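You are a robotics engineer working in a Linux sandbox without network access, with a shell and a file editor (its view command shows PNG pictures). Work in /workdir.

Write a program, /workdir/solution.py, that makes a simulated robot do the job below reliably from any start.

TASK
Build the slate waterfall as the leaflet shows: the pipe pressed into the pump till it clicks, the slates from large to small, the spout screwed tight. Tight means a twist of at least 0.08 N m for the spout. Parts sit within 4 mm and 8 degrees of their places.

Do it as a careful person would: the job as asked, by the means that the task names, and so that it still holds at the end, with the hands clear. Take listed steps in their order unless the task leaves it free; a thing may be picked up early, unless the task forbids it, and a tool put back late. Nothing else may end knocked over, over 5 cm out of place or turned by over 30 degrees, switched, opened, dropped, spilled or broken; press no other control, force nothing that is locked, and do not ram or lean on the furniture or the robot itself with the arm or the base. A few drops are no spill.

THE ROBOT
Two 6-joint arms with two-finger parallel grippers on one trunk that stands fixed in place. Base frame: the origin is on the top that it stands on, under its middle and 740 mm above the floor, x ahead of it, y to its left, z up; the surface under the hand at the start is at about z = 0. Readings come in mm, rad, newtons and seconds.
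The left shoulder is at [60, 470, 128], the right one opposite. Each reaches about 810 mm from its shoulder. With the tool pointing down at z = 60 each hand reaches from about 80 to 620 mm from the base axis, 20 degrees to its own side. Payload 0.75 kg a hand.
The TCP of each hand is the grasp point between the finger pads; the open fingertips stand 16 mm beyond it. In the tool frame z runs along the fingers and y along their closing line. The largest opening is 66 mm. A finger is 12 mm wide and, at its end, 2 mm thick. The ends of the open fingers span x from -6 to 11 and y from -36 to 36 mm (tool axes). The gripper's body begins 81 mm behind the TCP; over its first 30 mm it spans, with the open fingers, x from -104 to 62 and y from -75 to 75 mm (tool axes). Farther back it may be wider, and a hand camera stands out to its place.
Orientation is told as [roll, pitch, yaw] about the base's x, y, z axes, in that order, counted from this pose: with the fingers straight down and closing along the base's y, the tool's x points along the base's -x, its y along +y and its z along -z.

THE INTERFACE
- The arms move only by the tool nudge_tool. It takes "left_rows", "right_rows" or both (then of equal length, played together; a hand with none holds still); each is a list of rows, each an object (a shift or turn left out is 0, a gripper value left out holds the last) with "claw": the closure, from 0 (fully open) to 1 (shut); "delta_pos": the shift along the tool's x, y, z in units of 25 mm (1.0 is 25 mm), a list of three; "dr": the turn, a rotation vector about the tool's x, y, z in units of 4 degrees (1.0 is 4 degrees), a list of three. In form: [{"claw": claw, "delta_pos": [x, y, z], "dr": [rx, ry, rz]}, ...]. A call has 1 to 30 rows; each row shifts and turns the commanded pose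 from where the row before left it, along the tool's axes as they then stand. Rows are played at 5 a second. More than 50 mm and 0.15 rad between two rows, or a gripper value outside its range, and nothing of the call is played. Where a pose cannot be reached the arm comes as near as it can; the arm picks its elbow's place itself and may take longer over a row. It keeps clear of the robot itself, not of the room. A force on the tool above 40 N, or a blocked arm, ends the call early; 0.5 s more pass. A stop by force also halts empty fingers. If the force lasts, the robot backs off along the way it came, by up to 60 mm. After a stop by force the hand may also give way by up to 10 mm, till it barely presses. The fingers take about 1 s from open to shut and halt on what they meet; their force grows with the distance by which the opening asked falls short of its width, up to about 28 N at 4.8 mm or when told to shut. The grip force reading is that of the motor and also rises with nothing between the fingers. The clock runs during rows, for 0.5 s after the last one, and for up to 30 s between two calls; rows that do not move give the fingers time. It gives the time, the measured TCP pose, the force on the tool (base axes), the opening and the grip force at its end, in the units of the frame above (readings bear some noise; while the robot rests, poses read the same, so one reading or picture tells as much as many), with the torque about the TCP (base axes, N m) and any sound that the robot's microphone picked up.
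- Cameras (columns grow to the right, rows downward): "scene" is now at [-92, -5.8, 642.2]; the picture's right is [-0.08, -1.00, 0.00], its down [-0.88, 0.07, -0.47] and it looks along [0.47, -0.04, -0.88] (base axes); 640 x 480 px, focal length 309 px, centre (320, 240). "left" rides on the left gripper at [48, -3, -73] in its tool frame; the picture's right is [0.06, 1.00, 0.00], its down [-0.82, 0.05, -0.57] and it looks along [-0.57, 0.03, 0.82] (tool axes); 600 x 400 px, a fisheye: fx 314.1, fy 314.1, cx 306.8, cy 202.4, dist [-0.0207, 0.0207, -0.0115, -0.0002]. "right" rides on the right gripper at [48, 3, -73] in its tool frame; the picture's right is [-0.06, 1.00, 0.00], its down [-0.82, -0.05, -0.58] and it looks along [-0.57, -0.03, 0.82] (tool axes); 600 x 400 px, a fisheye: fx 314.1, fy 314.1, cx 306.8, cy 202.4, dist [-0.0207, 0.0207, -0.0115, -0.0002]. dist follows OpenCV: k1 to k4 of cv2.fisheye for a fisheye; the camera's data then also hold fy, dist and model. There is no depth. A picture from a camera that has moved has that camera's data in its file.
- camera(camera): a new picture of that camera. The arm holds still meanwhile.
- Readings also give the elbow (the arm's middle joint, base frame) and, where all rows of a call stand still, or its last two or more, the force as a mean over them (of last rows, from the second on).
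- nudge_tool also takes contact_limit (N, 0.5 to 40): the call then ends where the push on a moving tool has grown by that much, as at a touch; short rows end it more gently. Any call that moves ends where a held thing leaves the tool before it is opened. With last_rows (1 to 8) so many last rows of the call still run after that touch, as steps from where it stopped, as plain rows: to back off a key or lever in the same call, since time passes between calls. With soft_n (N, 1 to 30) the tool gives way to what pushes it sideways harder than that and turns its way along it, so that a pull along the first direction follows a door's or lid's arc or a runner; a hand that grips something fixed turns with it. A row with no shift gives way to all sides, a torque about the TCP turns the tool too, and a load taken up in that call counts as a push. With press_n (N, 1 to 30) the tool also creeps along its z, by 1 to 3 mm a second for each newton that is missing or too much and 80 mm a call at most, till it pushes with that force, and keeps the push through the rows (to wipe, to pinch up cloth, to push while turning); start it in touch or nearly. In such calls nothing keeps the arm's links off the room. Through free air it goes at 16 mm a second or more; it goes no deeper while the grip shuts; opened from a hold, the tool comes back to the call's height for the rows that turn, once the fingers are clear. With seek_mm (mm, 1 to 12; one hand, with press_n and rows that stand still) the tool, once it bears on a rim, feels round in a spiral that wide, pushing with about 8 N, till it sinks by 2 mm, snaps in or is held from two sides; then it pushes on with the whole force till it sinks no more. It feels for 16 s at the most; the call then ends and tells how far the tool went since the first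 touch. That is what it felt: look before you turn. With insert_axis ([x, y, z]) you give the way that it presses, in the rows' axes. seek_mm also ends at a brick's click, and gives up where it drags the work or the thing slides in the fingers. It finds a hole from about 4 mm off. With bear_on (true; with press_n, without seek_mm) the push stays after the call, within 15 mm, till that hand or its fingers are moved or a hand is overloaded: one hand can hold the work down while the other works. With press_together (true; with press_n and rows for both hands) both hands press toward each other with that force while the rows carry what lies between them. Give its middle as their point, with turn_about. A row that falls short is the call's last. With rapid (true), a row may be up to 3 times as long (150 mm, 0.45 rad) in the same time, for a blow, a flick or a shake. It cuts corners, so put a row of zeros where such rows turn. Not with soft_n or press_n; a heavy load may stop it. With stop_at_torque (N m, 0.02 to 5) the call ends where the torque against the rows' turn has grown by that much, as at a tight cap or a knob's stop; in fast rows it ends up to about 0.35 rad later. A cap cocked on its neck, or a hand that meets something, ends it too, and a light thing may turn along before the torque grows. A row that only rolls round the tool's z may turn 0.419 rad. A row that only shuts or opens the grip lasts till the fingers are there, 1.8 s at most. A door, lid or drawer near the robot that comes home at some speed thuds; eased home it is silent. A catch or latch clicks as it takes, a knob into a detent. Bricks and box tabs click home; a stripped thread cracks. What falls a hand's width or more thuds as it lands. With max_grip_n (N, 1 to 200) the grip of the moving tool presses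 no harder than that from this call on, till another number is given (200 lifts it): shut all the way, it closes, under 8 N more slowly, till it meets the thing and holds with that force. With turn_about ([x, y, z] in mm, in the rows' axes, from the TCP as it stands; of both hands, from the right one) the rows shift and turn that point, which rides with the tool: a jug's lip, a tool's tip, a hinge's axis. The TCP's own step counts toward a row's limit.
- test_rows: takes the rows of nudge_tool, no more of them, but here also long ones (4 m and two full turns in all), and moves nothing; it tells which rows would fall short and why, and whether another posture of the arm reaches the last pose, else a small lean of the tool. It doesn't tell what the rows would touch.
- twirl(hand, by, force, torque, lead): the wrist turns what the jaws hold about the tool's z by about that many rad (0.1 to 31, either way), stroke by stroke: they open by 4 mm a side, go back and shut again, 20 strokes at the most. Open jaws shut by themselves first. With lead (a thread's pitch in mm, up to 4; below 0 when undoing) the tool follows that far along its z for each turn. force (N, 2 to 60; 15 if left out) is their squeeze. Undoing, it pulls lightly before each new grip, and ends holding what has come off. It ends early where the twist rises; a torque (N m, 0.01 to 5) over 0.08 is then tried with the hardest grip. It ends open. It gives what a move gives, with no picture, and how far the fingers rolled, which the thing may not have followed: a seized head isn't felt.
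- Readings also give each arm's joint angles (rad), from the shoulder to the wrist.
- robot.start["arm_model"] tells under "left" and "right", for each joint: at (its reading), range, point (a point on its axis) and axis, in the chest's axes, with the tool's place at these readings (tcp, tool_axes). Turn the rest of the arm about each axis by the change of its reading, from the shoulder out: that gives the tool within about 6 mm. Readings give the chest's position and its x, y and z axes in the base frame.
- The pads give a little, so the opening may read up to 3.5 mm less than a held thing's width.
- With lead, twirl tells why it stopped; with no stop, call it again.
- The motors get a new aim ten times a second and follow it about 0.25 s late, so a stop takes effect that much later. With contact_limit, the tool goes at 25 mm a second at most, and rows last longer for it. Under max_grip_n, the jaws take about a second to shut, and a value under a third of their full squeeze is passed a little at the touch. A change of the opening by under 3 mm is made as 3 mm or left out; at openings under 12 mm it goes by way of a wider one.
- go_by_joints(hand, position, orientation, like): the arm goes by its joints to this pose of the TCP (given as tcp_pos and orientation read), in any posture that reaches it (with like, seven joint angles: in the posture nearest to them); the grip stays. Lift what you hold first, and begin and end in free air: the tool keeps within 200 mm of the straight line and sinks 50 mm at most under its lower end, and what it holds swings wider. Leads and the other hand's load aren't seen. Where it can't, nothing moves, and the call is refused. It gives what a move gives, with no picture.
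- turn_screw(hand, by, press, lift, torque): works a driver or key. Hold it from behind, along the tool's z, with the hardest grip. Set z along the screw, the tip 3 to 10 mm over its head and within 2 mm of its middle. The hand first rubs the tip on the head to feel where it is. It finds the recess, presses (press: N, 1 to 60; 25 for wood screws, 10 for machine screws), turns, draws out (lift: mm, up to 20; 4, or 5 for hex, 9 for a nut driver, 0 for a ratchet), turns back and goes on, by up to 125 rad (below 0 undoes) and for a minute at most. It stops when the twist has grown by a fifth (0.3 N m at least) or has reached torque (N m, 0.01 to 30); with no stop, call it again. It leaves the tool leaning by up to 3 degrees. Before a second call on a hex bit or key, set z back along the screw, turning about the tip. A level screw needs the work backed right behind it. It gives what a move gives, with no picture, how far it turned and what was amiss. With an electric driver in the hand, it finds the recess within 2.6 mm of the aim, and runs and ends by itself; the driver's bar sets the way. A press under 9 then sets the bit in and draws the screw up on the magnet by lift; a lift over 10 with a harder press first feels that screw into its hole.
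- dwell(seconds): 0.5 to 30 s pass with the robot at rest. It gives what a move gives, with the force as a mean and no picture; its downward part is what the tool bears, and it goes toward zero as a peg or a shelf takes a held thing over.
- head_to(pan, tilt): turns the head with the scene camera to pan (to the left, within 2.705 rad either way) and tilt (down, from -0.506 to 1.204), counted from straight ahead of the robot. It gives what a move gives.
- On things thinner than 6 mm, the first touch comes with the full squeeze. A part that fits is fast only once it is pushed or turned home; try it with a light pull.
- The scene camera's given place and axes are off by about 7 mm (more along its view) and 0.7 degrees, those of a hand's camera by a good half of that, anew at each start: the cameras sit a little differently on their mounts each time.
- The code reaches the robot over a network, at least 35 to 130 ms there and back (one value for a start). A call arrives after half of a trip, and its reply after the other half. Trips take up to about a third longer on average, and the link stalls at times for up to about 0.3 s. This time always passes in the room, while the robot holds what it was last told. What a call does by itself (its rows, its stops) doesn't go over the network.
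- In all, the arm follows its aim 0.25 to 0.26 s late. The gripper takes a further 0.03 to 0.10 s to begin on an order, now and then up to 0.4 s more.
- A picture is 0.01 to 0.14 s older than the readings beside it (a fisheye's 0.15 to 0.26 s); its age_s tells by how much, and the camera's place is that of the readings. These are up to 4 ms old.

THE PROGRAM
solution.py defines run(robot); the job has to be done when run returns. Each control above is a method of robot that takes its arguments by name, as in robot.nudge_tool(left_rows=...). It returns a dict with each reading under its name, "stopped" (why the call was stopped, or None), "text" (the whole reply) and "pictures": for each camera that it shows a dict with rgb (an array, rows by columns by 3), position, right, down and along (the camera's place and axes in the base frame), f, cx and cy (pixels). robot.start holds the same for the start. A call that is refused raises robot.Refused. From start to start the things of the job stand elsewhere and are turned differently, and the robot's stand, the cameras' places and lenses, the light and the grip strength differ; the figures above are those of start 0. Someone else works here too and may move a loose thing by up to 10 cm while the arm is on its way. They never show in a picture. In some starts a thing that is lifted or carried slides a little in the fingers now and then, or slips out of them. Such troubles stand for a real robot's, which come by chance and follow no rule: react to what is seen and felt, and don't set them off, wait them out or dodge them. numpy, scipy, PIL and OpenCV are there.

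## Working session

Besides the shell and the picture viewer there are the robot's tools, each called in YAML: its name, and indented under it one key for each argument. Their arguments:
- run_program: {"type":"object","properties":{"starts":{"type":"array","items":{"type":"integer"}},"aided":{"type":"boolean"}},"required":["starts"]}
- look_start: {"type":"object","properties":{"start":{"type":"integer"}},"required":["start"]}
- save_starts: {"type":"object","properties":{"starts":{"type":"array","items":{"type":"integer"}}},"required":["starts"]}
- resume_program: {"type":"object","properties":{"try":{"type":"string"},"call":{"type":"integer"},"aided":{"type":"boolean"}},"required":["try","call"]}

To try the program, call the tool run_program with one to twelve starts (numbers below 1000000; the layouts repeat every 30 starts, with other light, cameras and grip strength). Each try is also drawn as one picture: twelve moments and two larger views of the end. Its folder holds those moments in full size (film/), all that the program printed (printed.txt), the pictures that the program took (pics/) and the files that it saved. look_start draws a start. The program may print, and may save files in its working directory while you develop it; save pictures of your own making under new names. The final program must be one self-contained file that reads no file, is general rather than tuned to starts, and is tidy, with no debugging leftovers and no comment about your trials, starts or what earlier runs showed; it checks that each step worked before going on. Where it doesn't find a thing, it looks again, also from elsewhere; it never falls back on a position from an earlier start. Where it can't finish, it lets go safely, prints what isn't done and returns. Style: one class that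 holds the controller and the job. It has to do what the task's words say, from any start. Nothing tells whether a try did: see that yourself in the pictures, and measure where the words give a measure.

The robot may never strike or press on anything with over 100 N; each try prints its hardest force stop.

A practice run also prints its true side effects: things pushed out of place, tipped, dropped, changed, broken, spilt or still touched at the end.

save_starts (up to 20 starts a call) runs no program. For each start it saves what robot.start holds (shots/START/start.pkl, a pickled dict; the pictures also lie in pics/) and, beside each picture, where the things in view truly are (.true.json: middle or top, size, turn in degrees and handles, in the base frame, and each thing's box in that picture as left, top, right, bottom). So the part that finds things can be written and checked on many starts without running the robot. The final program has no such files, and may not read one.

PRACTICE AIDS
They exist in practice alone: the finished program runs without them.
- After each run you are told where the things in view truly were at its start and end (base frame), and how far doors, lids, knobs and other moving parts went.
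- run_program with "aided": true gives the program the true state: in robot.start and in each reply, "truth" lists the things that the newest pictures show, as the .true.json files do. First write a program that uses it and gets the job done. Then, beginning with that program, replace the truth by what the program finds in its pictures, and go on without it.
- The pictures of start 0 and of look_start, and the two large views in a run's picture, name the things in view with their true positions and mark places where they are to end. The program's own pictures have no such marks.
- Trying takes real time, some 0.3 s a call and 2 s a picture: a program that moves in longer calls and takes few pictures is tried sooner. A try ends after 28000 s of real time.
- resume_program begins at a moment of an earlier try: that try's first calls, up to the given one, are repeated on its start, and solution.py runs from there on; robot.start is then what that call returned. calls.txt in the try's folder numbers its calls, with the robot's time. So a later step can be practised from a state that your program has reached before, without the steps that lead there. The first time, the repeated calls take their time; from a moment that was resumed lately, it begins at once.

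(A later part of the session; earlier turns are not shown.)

run_program:
  starts: [367,368,369,370,371,372,373,374]
  aided: false

```text
start 367: the program ran to its end; ended at 2172 s after 2093 calls; force stops 0; side effects: none; picture: runs/089_start367/film.png
truly, at the start (base frame, mm): waterfall basin middle [217.0, 177.0, 28.0], turned 157.0 degrees; cordless pump middle [190.0, 352.0, 17.0], turned 34.0 degrees; filter jacket middle [115.0, 629.0, 13.0], turned 165.0 degrees; basin deck middle [385.0, 487.0, 11.0], turned -97.0 degrees; largest slate middle [445.0, -78.0, 5.0], turned 65.0 degrees; spacer middle [557.0, -51.0, 7.0], turned -167.0 degrees; large slate middle [415.0, 220.0, 5.0], turned 120.0 degrees; spacer middle [515.0, -206.0, 7.0], turned 134.0 degrees; middle slate middle [163.0, -271.0, 5.0], turned -135.0 degrees; spacer middle [404.0, 106.0, 7.0], turned -127.0 degrees; small slate middle [629.0, -117.0, 5.0], turned 20.0 degrees; spacer middle [653.0, -40.0, 7.0], turned 140.0 degrees; smallest slate middle [292.0, -163.0, 5.0], turned 9.0 degrees; plant cup middle [292.0, -231.0, 33.0], turned 88.0 degrees; plant cup middle [461.0, 54.0, 33.0], turned 174.0 degrees; riser pipe middle [204.0, 520.0, 84.0], turned -69.0 degrees
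truly, at the end (base frame, mm): waterfall basin middle [217.0, 177.0, 28.0], turned 157.0 degrees; basin deck middle [218.0, 176.0, 57.0], turned -23.0 degrees; largest slate middle [218.0, 176.0, 72.0], turned -23.0 degrees; large slate middle [218.0, 176.0, 96.0], turned 38.0 degrees; middle slate middle [218.0, 176.0, 120.0], turned -83.0 degrees; small slate middle [217.0, 176.0, 144.0], turned 177.0 degrees; smallest slate middle [217.0, 176.0, 168.0], turned -111.0 degrees; plant cup middle [128.0, 165.0, 56.0], turned -84.0 degrees; plant cup middle [308.0, 188.0, 56.0], turned 56.0 degrees; spout middle [218.0, 177.0, 189.0], turned -143.0 degrees; wiper head middle [55.0, 835.0, 23.0], turned -90.0 degrees; pipe holder middle [203.0, 515.0, 15.0], turned -69.0 degrees; garden base middle [305.0, -680.0, 12.0], turned -90.0 degrees; cottage middle [250.0, -485.0, 26.0], turned -90.0 degrees; brush head middle [5.0, 895.0, 20.0], turned -90.0 degrees; fir trunk middle [335.0, -495.0, 34.0], turned -90.0 degrees
The waterfall is built.

start 368: the program ran to its end; ended at 1823 s after 1539 calls; force stops 0; side effects: none; picture: runs/089_start368/film.png
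truly, at the start (base frame, mm): waterfall basin middle [324.0, -34.0, 28.0], turned -87.0 degrees; cordless pump middle [147.0, 123.0, 17.0], turned -41.0 degrees; filter jacket middle [460.0, 36.0, 13.0], turned -72.0 degrees; basin deck middle [345.0, 265.0, 11.0], turned -116.0 degrees; largest slate middle [248.0, -247.0, 5.0], turned -84.0 degrees; spacer middle [490.0, -537.0, 7.0], turned -50.0 degrees; large slate middle [27.0, -227.0, 5.0], turned 13.0 degrees; spacer middle [200.0, -90.0, 7.0], turned 16.0 degrees; middle slate middle [377.0, -300.0, 5.0], turned -103.0 degrees; spacer middle [537.0, -278.0, 7.0], turned 86.0 degrees; small slate middle [371.0, -468.0, 5.0], turned -96.0 degrees; spacer middle [336.0, -179.0, 7.0], turned -95.0 degrees; smallest slate middle [118.0, -327.0, 5.0], turned 47.0 degrees; plant cup middle [481.0, -417.0, 33.0], turned -144.0 degrees; plant cup middle [411.0, -212.0, 33.0], turned 83.0 degrees; riser pipe middle [177.0, 257.0, 84.0], turned -119.0 degrees
truly, at the end (base frame, mm): waterfall basin middle [325.0, -33.0, 28.0], turned -87.0 degrees; basin deck middle [325.0, -33.0, 57.0], turned -87.0 degrees; largest slate middle [325.0, -33.0, 72.0], turned -88.0 degrees; large slate middle [325.0, -33.0, 96.0], turned 153.0 degrees; middle slate middle [326.0, -33.0, 120.0], turned -147.0 degrees; small slate middle [326.0, -33.0, 144.0], turned 112.0 degrees; smallest slate middle [326.0, -33.0, 168.0], turned -176.0 degrees; plant cup middle [276.0, 43.0, 56.0], turned -68.0 degrees; plant cup middle [374.0, -108.0, 56.0], turned -167.0 degrees; spout middle [325.0, -33.0, 189.0], turned -168.0 degrees; tamper head middle [155.0, 635.0, 21.0], turned -90.0 degrees; wiper head middle [55.0, 635.0, 23.0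], turned -90.0 degrees; rake head middle [105.0, 695.0, 22.0], turned -90.0 degrees; spade head middle [205.0, 695.0, 26.0], turned -90.0 degrees; brush head middle [5.0, 695.0, 20.0], turned -90.0 degrees; cottage middle [250.0, -685.0, 26.0], turned -90.0 degrees
The waterfall is built.

start 369: the program ran to its end; ended at 2055 s after 1995 calls; force stops 1, the hardest at 48 N; side effects: none; picture: runs/089_start369/film.png
truly, at the start (base frame, mm): waterfall basin middle [299.0, 54.0, 28.0], turned -26.0 degrees; cordless pump middle [314.0, 298.0, 17.0], turned 110.0 degrees; filter jacket middle [190.0, 352.0, 13.0], turned -4.0 degrees; basin deck middle [391.0, 436.0, 11.0], turned -170.0 degrees; largest slate middle [301.0, -198.0, 5.0], turned 10.0 degrees; spacer middle [229.0, -118.0, 7.0], turned 6.0 degrees; large slate middle [422.0, -372.0, 5.0], turned -1.0 degrees; spacer middle [375.0, -124.0, 7.0], turned -144.0 degrees; middle slate middle [104.0, -268.0, 5.0], turned -70.0 degrees; spacer middle [219.0, -333.0, 7.0], turned 147.0 degrees; small slate middle [608.0, -290.0, 5.0], turned -106.0 degrees; spacer middle [290.0, -296.0, 7.0], turned 84.0 degrees; smallest slate middle [119.0, 73.0, 5.0], turned -81.0 degrees; plant cup middle [128.0, -46.0, 33.0], turned 96.0 degrees; plant cup middle [478.0, -293.0, 33.0], turned -46.0 degrees; riser pipe middle [222.0, 423.0, 84.0], turned -101.0 degrees
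truly, at the end (base frame, mm): waterfall basin middle [299.0, 54.0, 28.0], turned -26.0 degrees; basin deck middle [300.0, 54.0, 57.0], turned -26.0 degrees; largest slate middle [300.0, 54.0, 72.0], turned 153.0 degrees; large slate middle [300.0, 55.0, 96.0], turned 34.0 degrees; middle slate middle [300.0, 55.0, 120.0], turned 94.0 degrees; small slate middle [300.0, 55.0, 144.0], turned -6.0 degrees; smallest slate middle [300.0, 55.0, 168.0], turned -118.0 degrees; plant cup middle [390.0, 61.0, 56.0], turned 70.0 degrees; plant cup middle [209.0, 46.0, 56.0], turned -58.0 degrees; spout middle [299.0, 54.0, 189.0], turned -82.0 degrees; tamper head middle [105.0, 685.0, 21.0], turned -90.0 degrees; wiper head middle [5.0, 685.0, 23.0], turned -90.0 degrees; cottage middle [200.0, -635.0, 26.0], turned -90.0 degrees; rake head middle [55.0, 745.0, 22.0], turned -90.0 degrees; cottage roof middle [200.0, -540.0, 16.0], turned -90.0 degrees; fir trunk middle [285.0, -645.0, 34.0], turned -90.0 degrees
The waterfall is built.

start 370: the program ran to its end; ended at 1721 s after 1439 calls; force stops 0; side effects: none; picture: runs/089_start370/film.png
truly, at the start (base frame, mm): waterfall basin middle [300.0, 7.0, 28.0], turned -95.0 degrees; cordless pump middle [463.0, 42.0, 17.0], turned -125.0 degrees; filter jacket middle [189.0, 269.0, 13.0], turned -119.0 degrees; basin deck middle [351.0, 245.0, 11.0], turned 87.0 degrees; largest slate middle [263.0, -223.0, 5.0], turned -114.0 degrees; spacer middle [467.0, -69.0, 7.0], turned 158.0 degrees; large slate middle [436.0, -511.0, 5.0], turned 22.0 degrees; spacer middle [458.0, -268.0, 7.0], turned -43.0 degrees; middle slate middle [382.0, -196.0, 5.0], turned 118.0 degrees; spacer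 middle [471.0, -116.0, 7.0], turned 107.0 degrees; small slate middle [260.0, -360.0, 5.0], turned -28.0 degrees; spacer middle [148.0, -236.0, 7.0], turned 46.0 degrees; smallest slate middle [216.0, -453.0, 5.0], turned -113.0 degrees; plant cup middle [155.0, -130.0, 33.0], turned -171.0 degrees; plant cup middle [504.0, -424.0, 33.0], turned -85.0 degrees; riser pipe middle [187.0, 370.0, 84.0], turned -118.0 degrees
truly, at the end (base frame, mm): waterfall basin middle [300.0, 6.0, 28.0], turned -95.0 degrees; basin deck middle [299.0, 6.0, 57.0], turned 85.0 degrees; largest slate middle [299.0, 6.0, 72.0], turned -95.0 degrees; large slate middle [300.0, 6.0, 96.0], turned 145.0 degrees; middle slate middle [300.0, 6.0, 120.0], turned 24.0 degrees; spacer middle [300.0, 6.0, 156.0], turned 147.0 degrees; small slate middle [300.0, 6.0, 144.0], turned 105.0 degrees; smallest slate middle [300.0, 6.0, 168.0], turned -5.0 degrees; plant cup middle [338.0, -76.0, 56.0], turned -84.0 degrees; plant cup middle [261.0, 87.0, 56.0], turned 1.0 degrees; spout middle [300.0, 6.0, 189.0], turned 158.0 degrees; wiper head middle [55.0, 635.0, 23.0], turned -90.0 degrees; rake head middle [105.0, 695.0, 22.0], turned -90.0 degrees; brush head middle [5.0, 695.0, 20.0], turned -90.0 degrees; cottage middle [250.0, -685.0, 26.0], turned -90.0 degrees; cottage roof middle [250.0, -590.0, 16.0], turned -90.0 degrees
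The waterfall is built.

start 371: the program ran to its end; ended at 2141 s after 1897 calls; force stops 0; side effects: none; picture: runs/089_start371/film.png
truly, at the start (base frame, mm): waterfall basin middle [310.0, 112.0, 28.0], turned -87.0 degrees; cordless pump middle [278.0, 278.0, 17.0], turned 105.0 degrees; filter jacket middle [151.0, 51.0, 13.0], turned -144.0 degrees; basin deck middle [400.0, 350.0, 11.0], turned -90.0 degrees; largest slate middle [291.0, -196.0, 5.0], turned 148.0 degrees; spacer middle [494.0, -168.0, 7.0], turned -71.0 degrees; large slate middle [415.0, -75.0, 5.0], turned -81.0 degrees; spacer middle [222.0, -365.0, 7.0], turned -172.0 degrees; middle slate middle [268.0, -83.0, 5.0], turned -172.0 degrees; spacer middle [451.0, 177.0, 7.0], turned 42.0 degrees; small slate middle [395.0, -421.0, 5.0], turned -65.0 degrees; spacer middle [510.0, -318.0, 7.0], turned -173.0 degrees; smallest slate middle [72.0, -298.0, 5.0], turned -104.0 degrees; plant cup middle [48.0, -102.0, 33.0], turned 123.0 degrees; plant cup middle [448.0, -330.0, 33.0], turned 75.0 degrees; riser pipe middle [156.0, 325.0, 84.0], turned -62.0 degrees
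truly, at the end (base frame, mm): waterfall basin middle [310.0, 112.0, 28.0], turned -87.0 degrees; basin deck middle [311.0, 113.0, 57.0], turned -87.0 degrees; largest slate middle [311.0, 113.0, 72.0], turned 92.0 degrees; large slate middle [310.0, 112.0, 96.0], turned -27.0 degrees; middle slate middle [311.0, 112.0, 120.0], turned -149.0 degrees; spacer middle [310.0, 113.0, 156.0], turned 134.0 degrees; small slate middle [310.0, 112.0, 144.0], turned 112.0 degrees; smallest slate middle [311.0, 113.0, 168.0], turned 2.0 degrees; plant cup middle [361.0, 38.0, 56.0], turned 81.0 degrees; plant cup middle [261.0, 188.0, 56.0], turned -29.0 degrees; spout middle [310.0, 112.0, 189.0], turned 94.0 degrees; wiper head middle [55.0, 735.0, 23.0], turned -90.0 degrees; rake head middle [105.0, 795.0, 22.0], turned -90.0 degrees; cottage middle [250.0, -585.0, 26.0], turned -90.0 degrees; brush head middle [5.0, 795.0, 20.0], turned -90.0 degrees; fir trunk middle [335.0, -595.0, 34.0], turned -90.0 degrees
The waterfall is built.

start 372: the program ran to its end; ended at 1820 s after 1473 calls; force stops 0; side effects: none; picture: runs/089_start372/film.png
truly, at the start (base frame, mm): waterfall basin middle [305.0, -10.0, 28.0], turned -90.0 degrees; cordless pump middle [480.0, 368.0, 17.0], turned 65.0 degrees; filter jacket middle [179.0, 255.0, 13.0], turned 120.0 degrees; basin deck middle [362.0, 211.0, 11.0], turned 8.0 degrees; largest slate middle [146.0, -216.0, 5.0], turned 171.0 degrees; spacer middle [507.0, -375.0, 7.0], turned 74.0 degrees; large slate middle [127.0, 21.0, 5.0], turned -163.0 degrees; spacer middle [306.0, -525.0, 7.0], turned -111.0 degrees; middle slate middle [447.0, -75.0, 5.0], turned -15.0 degrees; spacer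 middle [361.0, -425.0, 7.0], turned 51.0 degrees; small slate middle [447.0, -196.0, 5.0], turned -11.0 degrees; spacer middle [510.0, -268.0, 7.0], turned 59.0 degrees; smallest slate middle [275.0, -454.0, 5.0], turned 136.0 degrees; plant cup middle [164.0, -311.0, 33.0], turned -69.0 degrees; plant cup middle [412.0, -315.0, 33.0], turned -12.0 degrees; riser pipe middle [283.0, 354.0, 84.0], turned -68.0 degrees
truly, at the end (base frame, mm): waterfall basin middle [305.0, -10.0, 28.0], turned -90.0 degrees; basin deck middle [305.0, -9.0, 57.0], turned 90.0 degrees; largest slate middle [305.0, -10.0, 72.0], turned -90.0 degrees; large slate middle [306.0, -10.0, 96.0], turned -29.0 degrees; middle slate middle [306.0, -10.0, 120.0], turned 30.0 degrees; spacer middle [306.0, -10.0, 156.0], turned -50.0 degrees; small slate middle [306.0, -10.0, 144.0], turned 110.0 degrees; smallest slate middle [306.0, -10.0, 168.0], turned 180.0 degrees; plant cup middle [260.0, 68.0, 56.0], turned -33.0 degrees; plant cup middle [351.0, -87.0, 56.0], turned 61.0 degrees; riser pipe middle [305.0, -10.0, 105.0], turned -38.0 degrees; spout middle [305.0, -10.0, 189.0], turned -51.0 degrees; wiper head middle [55.0, 635.0, 23.0], turned -90.0 degrees; rake head middle [105.0, 695.0, 22.0], turned -90.0 degrees; brush head middle [5.0, 695.0, 20.0], turned -90.0 degrees; cottage middle [250.0, -685.0, 26.0], turned -90.0 degrees
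The waterfall is built.

start 373: the program ran to its end; ended at 4586 s after 2638 calls; force stops 0; side effects: none; picture: runs/089_start373/film.png
truly, at the start (base frame, mm): waterfall basin middle [206.0, 77.0, 28.0], turned 19.0 degrees; cordless pump middle [265.0, 468.0, 17.0], turned 177.0 degrees; filter jacket middle [472.0, 198.0, 13.0], turned 91.0 degrees; basin deck middle [443.0, 486.0, 11.0], turned 68.0 degrees; largest slate middle [304.0, -213.0, 5.0], turned 14.0 degrees; spacer middle [235.0, -329.0, 7.0], turned -175.0 degrees; large slate middle [449.0, -169.0, 5.0], turned -120.0 degrees; spacer middle [184.0, -406.0, 7.0], turned 24.0 degrees; middle slate middle [431.0, -44.0, 5.0], turned -76.0 degrees; spacer middle [223.0, -132.0, 7.0], turned 177.0 degrees; small slate middle [487.0, -417.0, 5.0], turned 88.0 degrees; spacer middle [548.0, -221.0, 7.0], turned 0.0 degrees; smallest slate middle [411.0, -378.0, 5.0], turned -92.0 degrees; plant cup middle [508.0, -321.0, 33.0], turned 175.0 degrees; plant cup middle [361.0, -308.0, 33.0], turned 123.0 degrees; riser pipe middle [254.0, 324.0, 84.0], turned -76.0 degrees
truly, at the end (base frame, mm): waterfall basin middle [206.0, 77.0, 28.0], turned 19.0 degrees; basin deck middle [206.0, 78.0, 57.0], turned -161.0 degrees; largest slate middle [207.0, 78.0, 72.0], turned 18.0 degrees; large slate middle [207.0, 78.0, 96.0], turned 79.0 degrees; middle slate middle [207.0, 78.0, 120.0], turned -42.0 degrees; small slate middle [207.0, 78.0, 144.0], turned 38.0 degrees; spacer middle [206.0, 78.0, 156.0], turned 47.0 degrees; smallest slate middle [481.0, -415.0, 20.0], turned 132.0 degrees; plant cup middle [147.0, 9.0, 56.0], turned -136.0 degrees; plant cup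 middle [266.0, 146.0, 56.0], turned 86.0 degrees; riser pipe middle [207.0, 78.0, 105.0], turned -43.0 degrees; spout middle [140.0, -271.0, 15.0], turned -105.0 degrees; wiper head middle [55.0, 735.0, 23.0], turned -90.0 degrees; rake head middle [105.0, 795.0, 22.0], turned -90.0 degrees; cottage middle [250.0, -585.0, 26.0], turned -90.0 degrees; brush head middle [5.0, 795.0, 20.0], turned -90.0 degrees
no hand can take the smallest slate to its place
not done: smallest slate
not done: spout

start 374: the program ran to its end; ended at 2021 s after 1728 calls; force stops 0; side effects: none; picture: runs/089_start374/film.png
truly, at the start (base frame, mm): waterfall basin middle [320.0, 2.0, 28.0], turned -88.0 degrees; cordless pump middle [110.0, 305.0, 17.0], turned -79.0 degrees; filter jacket middle [126.0, 189.0, 13.0], turned -139.0 degrees; basin deck middle [418.0, 365.0, 11.0], turned 29.0 degrees; largest slate middle [127.0, -101.0, 5.0], turned -67.0 degrees; spacer middle [458.0, -87.0, 7.0], turned 44.0 degrees; large slate middle [397.0, -237.0, 5.0], turned -98.0 degrees; spacer middle [327.0, -312.0, 7.0], turned -91.0 degrees; middle slate middle [318.0, -190.0, 5.0], turned -95.0 degrees; spacer middle [178.0, -225.0, 7.0], turned -35.0 degrees; small slate middle [526.0, -391.0, 5.0], turned 47.0 degrees; spacer middle [445.0, -134.0, 7.0], turned 98.0 degrees; smallest slate middle [258.0, -288.0, 5.0], turned 98.0 degrees; plant cup middle [85.0, -260.0, 33.0], turned 70.0 degrees; plant cup middle [247.0, -408.0, 33.0], turned 127.0 degrees; riser pipe middle [231.0, 300.0, 84.0], turned -103.0 degrees
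truly, at the end (base frame, mm): waterfall basin middle [320.0, 2.0, 28.0], turned -88.0 degrees; basin deck middle [320.0, 2.0, 57.0], turned 92.0 degrees; largest slate middle [321.0, 2.0, 72.0], turned -89.0 degrees; spacer middle [320.0, 2.0, 156.0], turned 17.0 degrees; large slate middle [320.0, 2.0, 96.0], turned -28.0 degrees; middle slate middle [320.0, 2.0, 120.0], turned -146.0 degrees; small slate middle [320.0, 2.0, 144.0], turned 111.0 degrees; smallest slate middle [320.0, 2.0, 168.0], turned 2.0 degrees; plant cup middle [272.0, 79.0, 56.0], turned 39.0 degrees; plant cup middle [369.0, -74.0, 56.0], turned 158.0 degrees; spout middle [320.0, 2.0, 189.0], turned 88.0 degrees; wiper head middle [55.0, 635.0, 23.0], turned -90.0 degrees; rake head middle [105.0, 695.0, 22.0], turned -90.0 degrees; brush head middle [5.0, 695.0, 20.0], turned -90.0 degrees; cottage middle [250.0, -685.0, 26.0], turned -90.0 degrees; cottage roof middle [250.0, -590.0, 16.0], turned -90.0 degrees
The waterfall is built.
```

```bash
cd /workdir; cmp solution.py final_088.py && echo same; ls runs/089_start373 | head; ls runs/089_start373/pics | wc -l; cat runs/089_start373/printed.txt; tail -60 runs/089_start373/calls.txt | cut -c1-200
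```

```text
same
calls.txt
film
film.png
pics
printed.txt
solution.py
892
no hand can take the smallest slate to its place
not done: smallest slate
not done: spout
2579 4560.6 s test_rows
2580 4560.7 s test_rows
2581 4560.9 s test_rows
2582 4561.0 s test_rows
2583 4561.1 s test_rows
2584 4561.2 s test_rows
2585 4561.4 s test_rows
2586 4561.5 s test_rows
2587 4561.6 s test_rows
2588 4561.7 s test_rows
2589 4561.9 s test_rows
2590 4562.0 s test_rows
2591 4562.1 s test_rows
2592 4562.2 s test_rows
2593 4562.4 s test_rows
2594 4562.5 s test_rows
2595 4562.6 s test_rows
2596 4562.7 s test_rows
2597 4562.9 s test_rows
2598 4563.0 s test_rows
2599 4563.1 s test_rows
2600 4563.2 s test_rows
2601 4563.3 s test_rows
2602 4563.5 s test_rows
2603 4563.6 s test_rows
2604 4563.7 s test_rows
2605 4563.8 s test_rows
2606 4563.9 s test_rows
2607 4564.1 s test_rows
2608 4564.2 s test_rows
2609 4564.3 s test_rows
2610 4564.4 s test_rows
2611 4564.6 s test_rows
2612 4564.7 s test_rows
2613 4564.8 s test_rows
2614 4564.9 s test_rows
2615 4565.1 s test_rows
2616 4565.2 s test_rows
2617 4565.3 s test_rows
2618 4565.5 s test_rows
2619 4565.6 s test_rows
2620 4565.7 s test_rows
2621 4565.8 s test_rows
2622 4565.9 s test_rows
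2623 4566.1 s test_rows
2624 4566.2 s test_rows
2625 4566.4 s test_rows
2626 4566.5 s test_rows
2627 4566.6 s test_rows
2628 4566.7 s test_rows
2629 4566.9 s test_rows
2630 4567.0 s test_rows
2631 4567.1 s test_rows
2632 4567.3 s test_rows
2633 4568.3 s nudge_tool
2634 4570.1 s nudge_tool
2635 4571.2 s go_by_joints
2636 4577.8 s nudge_tool
2637 4584.4 s nudge_tool
2638 4586.1 s nudge_tool
```

View /workdir/runs/089_start373/film.png

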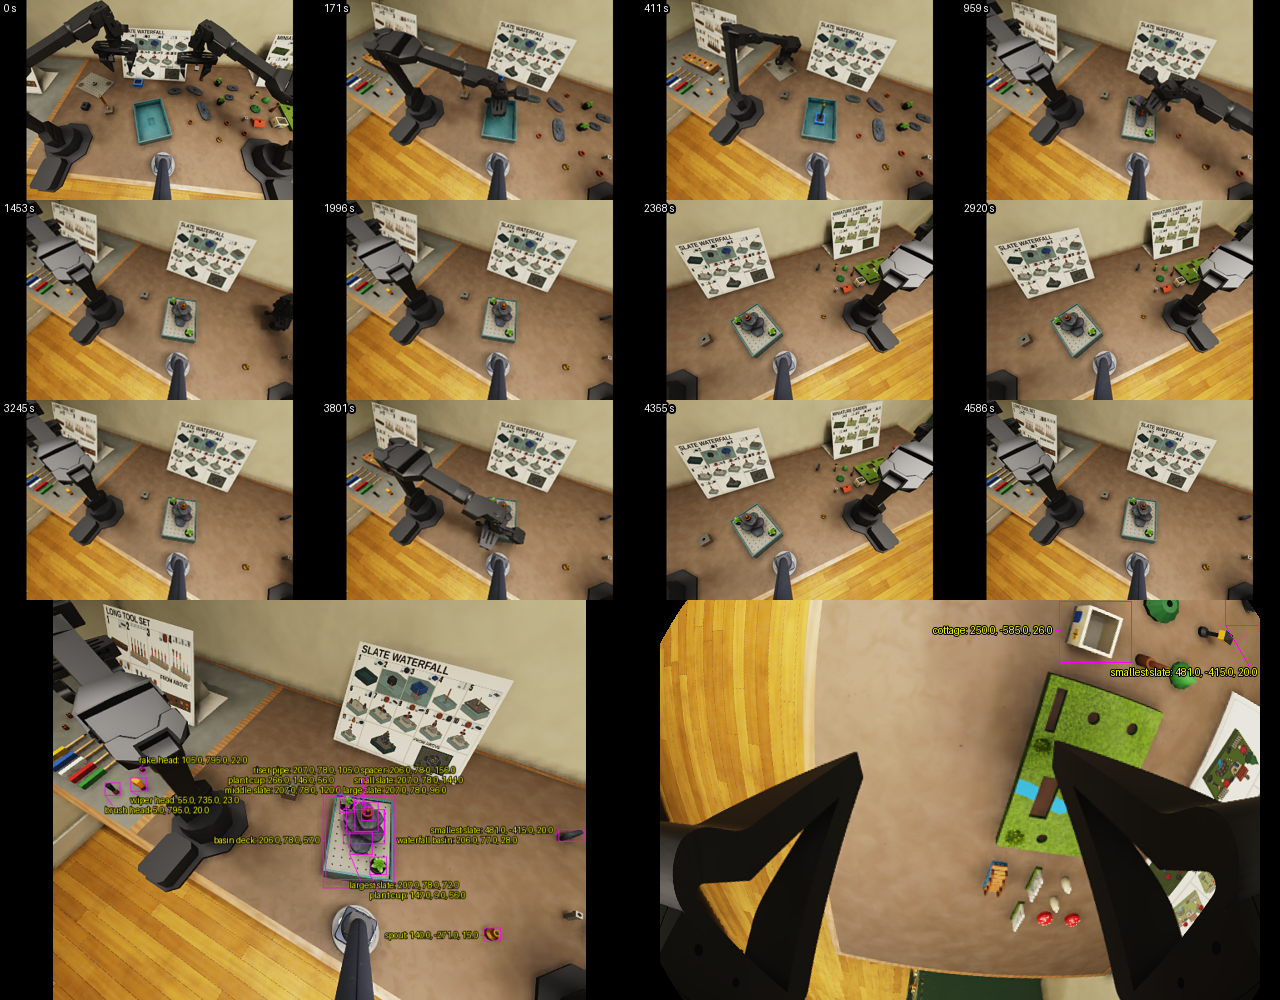

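```bash
cd /workdir; grep -v test_rows runs/089_start373/calls.txt | awk '$2>1330 && $2<1620' | cut -c1-150 | head -150; cat /tmp/m.py
```

```text
1113 1330.1 s nudge_tool
1114 1331.1 s nudge_tool
1115 1331.9 s nudge_tool
1116 1332.8 s nudge_tool
1117 1333.6 s nudge_tool
1118 1334.4 s nudge_tool
1119 1335.3 s nudge_tool
1120 1336.1 s nudge_tool
1121 1336.9 s nudge_tool
1122 1337.8 s nudge_tool
1123 1338.6 s nudge_tool
1124 1339.4 s nudge_tool
1125 1340.2 s nudge_tool
1126 1342.3 s nudge_tool
1127 1344.5 s nudge_tool
1128 1349.0 s nudge_tool
1129 1350.2 s nudge_tool
1130 1351.3 s dwell
1131 1351.4 s camera
1132 1356.1 s nudge_tool
1133 1357.2 s dwell
1134 1357.3 s camera
1135 1362.8 s nudge_tool
1136 1363.9 s dwell
1137 1364.0 s camera
1138 1367.4 s nudge_tool
1139 1369.2 s nudge_tool
1140 1370.1 s go_by_joints
1141 1371.2 s dwell
1142 1371.3 s camera
1143 1372.8 s nudge_tool
1144 1373.7 s nudge_tool
1145 1374.5 s nudge_tool
1146 1375.3 s nudge_tool
1147 1376.1 s nudge_tool
1148 1377.0 s nudge_tool
1149 1377.8 s nudge_tool
1150 1378.6 s nudge_tool
1151 1380.0 s nudge_tool
1152 1381.4 s dwell
1153 1383.8 s nudge_tool
1154 1384.9 s dwell
1155 1385.0 s camera
1156 1391.7 s nudge_tool
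1157 1392.5 s nudge_tool
1158 1393.4 s go_by_joints
1159 1394.5 s dwell
1160 1394.6 s camera
1161 1395.5 s nudge_tool
1162 1396.3 s nudge_tool
1163 1397.2 s nudge_tool
1164 1398.0 s nudge_tool
1165 1398.8 s nudge_tool
1166 1399.6 s nudge_tool
1167 1400.5 s nudge_tool
1168 1401.3 s nudge_tool
1169 1402.1 s nudge_tool
1170 1402.9 s nudge_tool
1171 1403.9 s nudge_tool
1172 1404.7 s nudge_tool
1173 1405.6 s nudge_tool
1174 1406.4 s nudge_tool
1175 1407.2 s nudge_tool
1176 1408.0 s nudge_tool
1177 1408.9 s nudge_tool
1178 1411.1 s nudge_tool
1179 1413.1 s nudge_tool
1180 1418.4 s nudge_tool
1181 1419.8 s nudge_tool
1182 1420.9 s dwell
1183 1421.0 s camera
1184 1425.9 s nudge_tool
1185 1427.0 s dwell
1186 1427.1 s camera
1187 1433.0 s nudge_tool
1188 1434.1 s dwell
1189 1434.2 s camera
1190 1440.0 s nudge_tool
1191 1442.0 s nudge_tool
1192 1442.8 s go_by_joints
1193 1444.0 s dwell
1194 1444.1 s camera
1195 1445.4 s nudge_tool
1196 1446.2 s nudge_tool
1197 1447.0 s nudge_tool
1198 1448.0 s nudge_tool
1199 1448.8 s nudge_tool
1200 1449.7 s nudge_tool
1201 1450.6 s nudge_tool
1202 1451.5 s nudge_tool
1203 1452.9 s nudge_tool
1204 1454.2 s dwell
1205 1456.6 s nudge_tool
1206 1457.7 s dwell
1207 1457.8 s camera
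1208 1464.5 s nudge_tool
1209 1465.7 s nudge_tool
1210 1466.6 s go_by_joints
1211 1469.8 s nudge_tool
1212 1471.4 s nudge_tool
1213 1472.5 s dwell
1214 1472.7 s camera
1215 1479.2 s nudge_tool
1216 1483.5 s nudge_tool
1217 1484.6 s dwell
1218 1484.7 s camera
1219 1489.1 s nudge_tool
1220 1494.7 s nudge_tool
1221 1495.8 s dwell
1222 1495.9 s camera
1223 1498.1 s nudge_tool
1224 1499.2 s dwell
1225 1499.3 s camera
1226 1505.1 s nudge_tool
1227 1511.7 s nudge_tool
1228 1513.0 s nudge_tool
1229 1514.1 s dwell
1230 1514.2 s camera
1231 1516.4 s nudge_tool
1232 1517.5 s dwell
1233 1517.6 s camera
1234 1524.5 s nudge_tool
1235 1525.5 s nudge_tool
1236 1527.2 s head_to
1237 1528.3 s dwell
1238 1528.4 s camera
1239 1529.8 s head_to
1240 1531.0 s dwell
1241 1531.1 s camera
1242 1532.5 s head_to
1243 1533.7 s dwell
1244 1533.8 s camera
1245 1541.6 s nudge_tool
1246 1542.8 s dwell
1247 1542.9 s camera
1248 1549.1 s nudge_tool
1249 1550.2 s dwell
1250 1550.3 s camera
1251 1554.1 s nudge_tool
1252 1555.2 s dwell
1253 1555.3 s camera
1254 1559.7 s nudge_tool
1255 1564.1 s nudge_tool
1256 1565.2 s dwell
1257 1565.4 s camera
1258 1570.0 s nudge_tool
1259 1573.4 s nudge_tool
1260 1574.5 s dwell
1261 1574.6 s camera
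1262 1578.0 s nudge_tool
import cv2,sys,numpy as np
run=sys.argv[1]
ims=[]
for n in sys.argv[2:]:
    im=cv2.imread(f'/workdir/runs/{run}/pics/{n}.png')
    im=cv2.resize(im,(600,int(im.shape[0]*600/im.shape[1])))
    c=np.zeros((450,600,3),np.uint8); c[:im.shape[0]]=im[:450]
    cv2.putText(c,n,(4,14),0,.5,(0,255,255)); ims.append(c)
while len(ims)%3: ims.append(ims[0]*0)
cv2.imwrite('/workdir/view/a.png',np.vstack([np.hstack(ims[i:i+3]) for i in range(0,len(ims),3)]))
```

```bash
cd /workdir; ls runs/089_start373/pics | head -20; ls runs/089_start373/pics/*.png | wc -l; cat runs/089_start373/pics/$(ls runs/089_start373/pics | grep json | sed -n 200p)
```

```text
000_left.json
000_left.png
000_right.json
000_right.png
000_scene.json
000_scene.png
007_scene.json
007_scene.png
010_scene.json
010_scene.png
013_scene.json
013_scene.png
017_left.json
017_left.png
021_left.json
021_left.png
025_left.json
025_left.png
029_left.json
029_left.png
446
{"position": [469.3, 150.5, 182.6], "right": [0.6242, 0.7812, 0.0136], "down": [0.6216, -0.507, 0.5971], "along": [0.4734, -0.3644, -0.802], "f": 314.1, "cx": 306.8, "cy": 202.4, "fy": 314.1, "dist": [-0.0207, 0.0207, -0.0115, -0.0002], "model": "fisheye", "age_s": 0.25}
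```

```bash
cd /workdir; ls runs/089_start373/pics/*.png | xargs -n1 basename | sed 's/.png//' | sort -n | awk -F_ '$1>1100 && $1<1270' | tr '\n' ' '; python3 /tmp/m.py 089_start373 1131_right 1137_right 1142_right 1155_right 1160_right 1189_right 1194_right 1207_right 1214_right
```

```text
1101_left 1105_left 1131_left 1134_left 1139_right 1142_right 1145_right 1150_right 1164_right 1168_right 1190_right 1193_right 1196_right 1201_right 1215_right 1220_right 1243_right 1246_right 1249_right 1254_right 1268_right [ WARN:0@0.006] global loadsave.cpp:275 findDecoder imread_('/workdir/runs/089_start373/pics/1131_right.png'): can't open/read file: check file path/integrity
Traceback (most recent call last):
  File "/tmp/m.py", line 6, in <module>
    im=cv2.resize(im,(600,int(im.shape[0]*600/im.shape[1])))
                              ^^^^^^^^
AttributeError: 'NoneType' object has no attribute 'shape'
```

View /workdir/view/a.png

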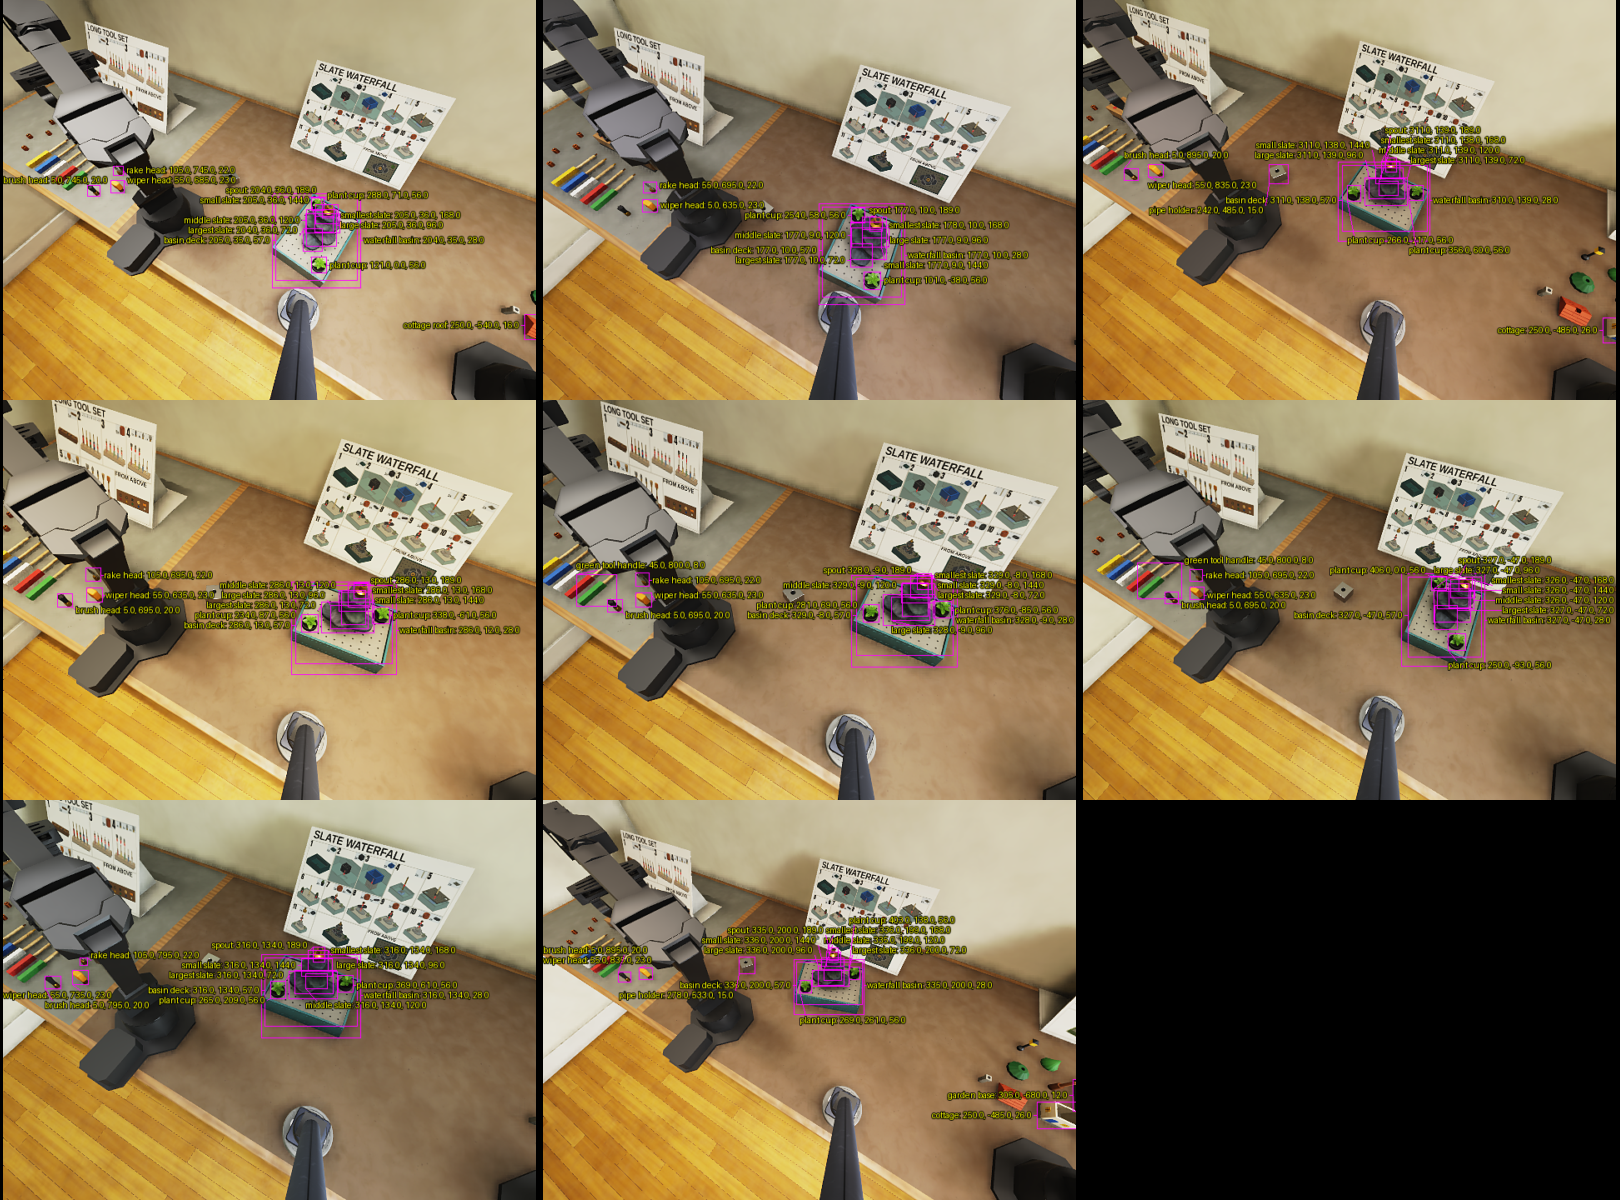

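```bash
cd /workdir; grep camera runs/089_start373/calls.txt | awk '{print NR, $0}' > /tmp/cams.txt; ls runs/089_start373/pics/*.png | xargs -n1 basename | sed 's/.png//' | sort -n | grep -v '^000' > /tmp/pics.txt; paste /tmp/cams.txt /tmp/pics.txt | awk '$3>1250 && $3<1700'
```

```text
116 1073 1259.8 s camera	1131_left
117 1076 1265.9 s camera	1134_left
118 1081 1281.5 s camera	1139_right
119 1084 1288.4 s camera	1142_right
120 1087 1294.3 s camera	1145_right
121 1092 1304.5 s camera	1150_right
122 1105 1318.3 s camera	1164_right
123 1109 1326.7 s camera	1168_right
124 1131 1351.4 s camera	1190_right
125 1134 1357.3 s camera	1193_right
126 1137 1364.0 s camera	1196_right
127 1142 1371.3 s camera	1201_right
128 1155 1385.0 s camera	1215_right
129 1160 1394.6 s camera	1220_right
130 1183 1421.0 s camera	1243_right
131 1186 1427.1 s camera	1246_right
132 1189 1434.2 s camera	1249_right
133 1194 1444.1 s camera	1254_right
134 1207 1457.8 s camera	1268_right
135 1214 1472.7 s camera	1275_right
136 1218 1484.7 s camera	1279_left
137 1222 1495.9 s camera	1283_right
138 1225 1499.3 s camera	1286_right
139 1230 1514.2 s camera	1291_left
140 1233 1517.6 s camera	1294_left
141 1238 1528.4 s camera	1299_scene
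142 1241 1531.1 s camera	1302_scene
143 1244 1533.8 s camera	1305_scene
144 1247 1542.9 s camera	1308_left
145 1250 1550.3 s camera	1311_left
146 1253 1555.3 s camera	1314_left
147 1257 1565.4 s camera	1318_right
148 1261 1574.6 s camera	1322_left
149 1264 1579.2 s camera	1325_left
150 1267 1583.6 s camera	1328_left
151 1272 1599.5 s camera	1333_right
152 1275 1604.6 s camera	1336_right
153 1278 1609.0 s camera	1339_right
154 1281 1612.8 s camera	1342_right
155 1286 1627.6 s camera	1348_left
156 1292 1644.7 s camera	1354_right
157 1297 1659.3 s camera	1359_left
158 1301 1669.7 s camera	1363_right
159 1306 1683.3 s camera	1368_left
160 1311 1695.7 s camera	1373_right
```

```bash
cd /workdir; python3 /tmp/m.py 089_start373 1190_right 1201_right 1215_right 1220_right 1243_right 1249_right 1254_right 1268_right 1275_right
```

```text
(no output)
```

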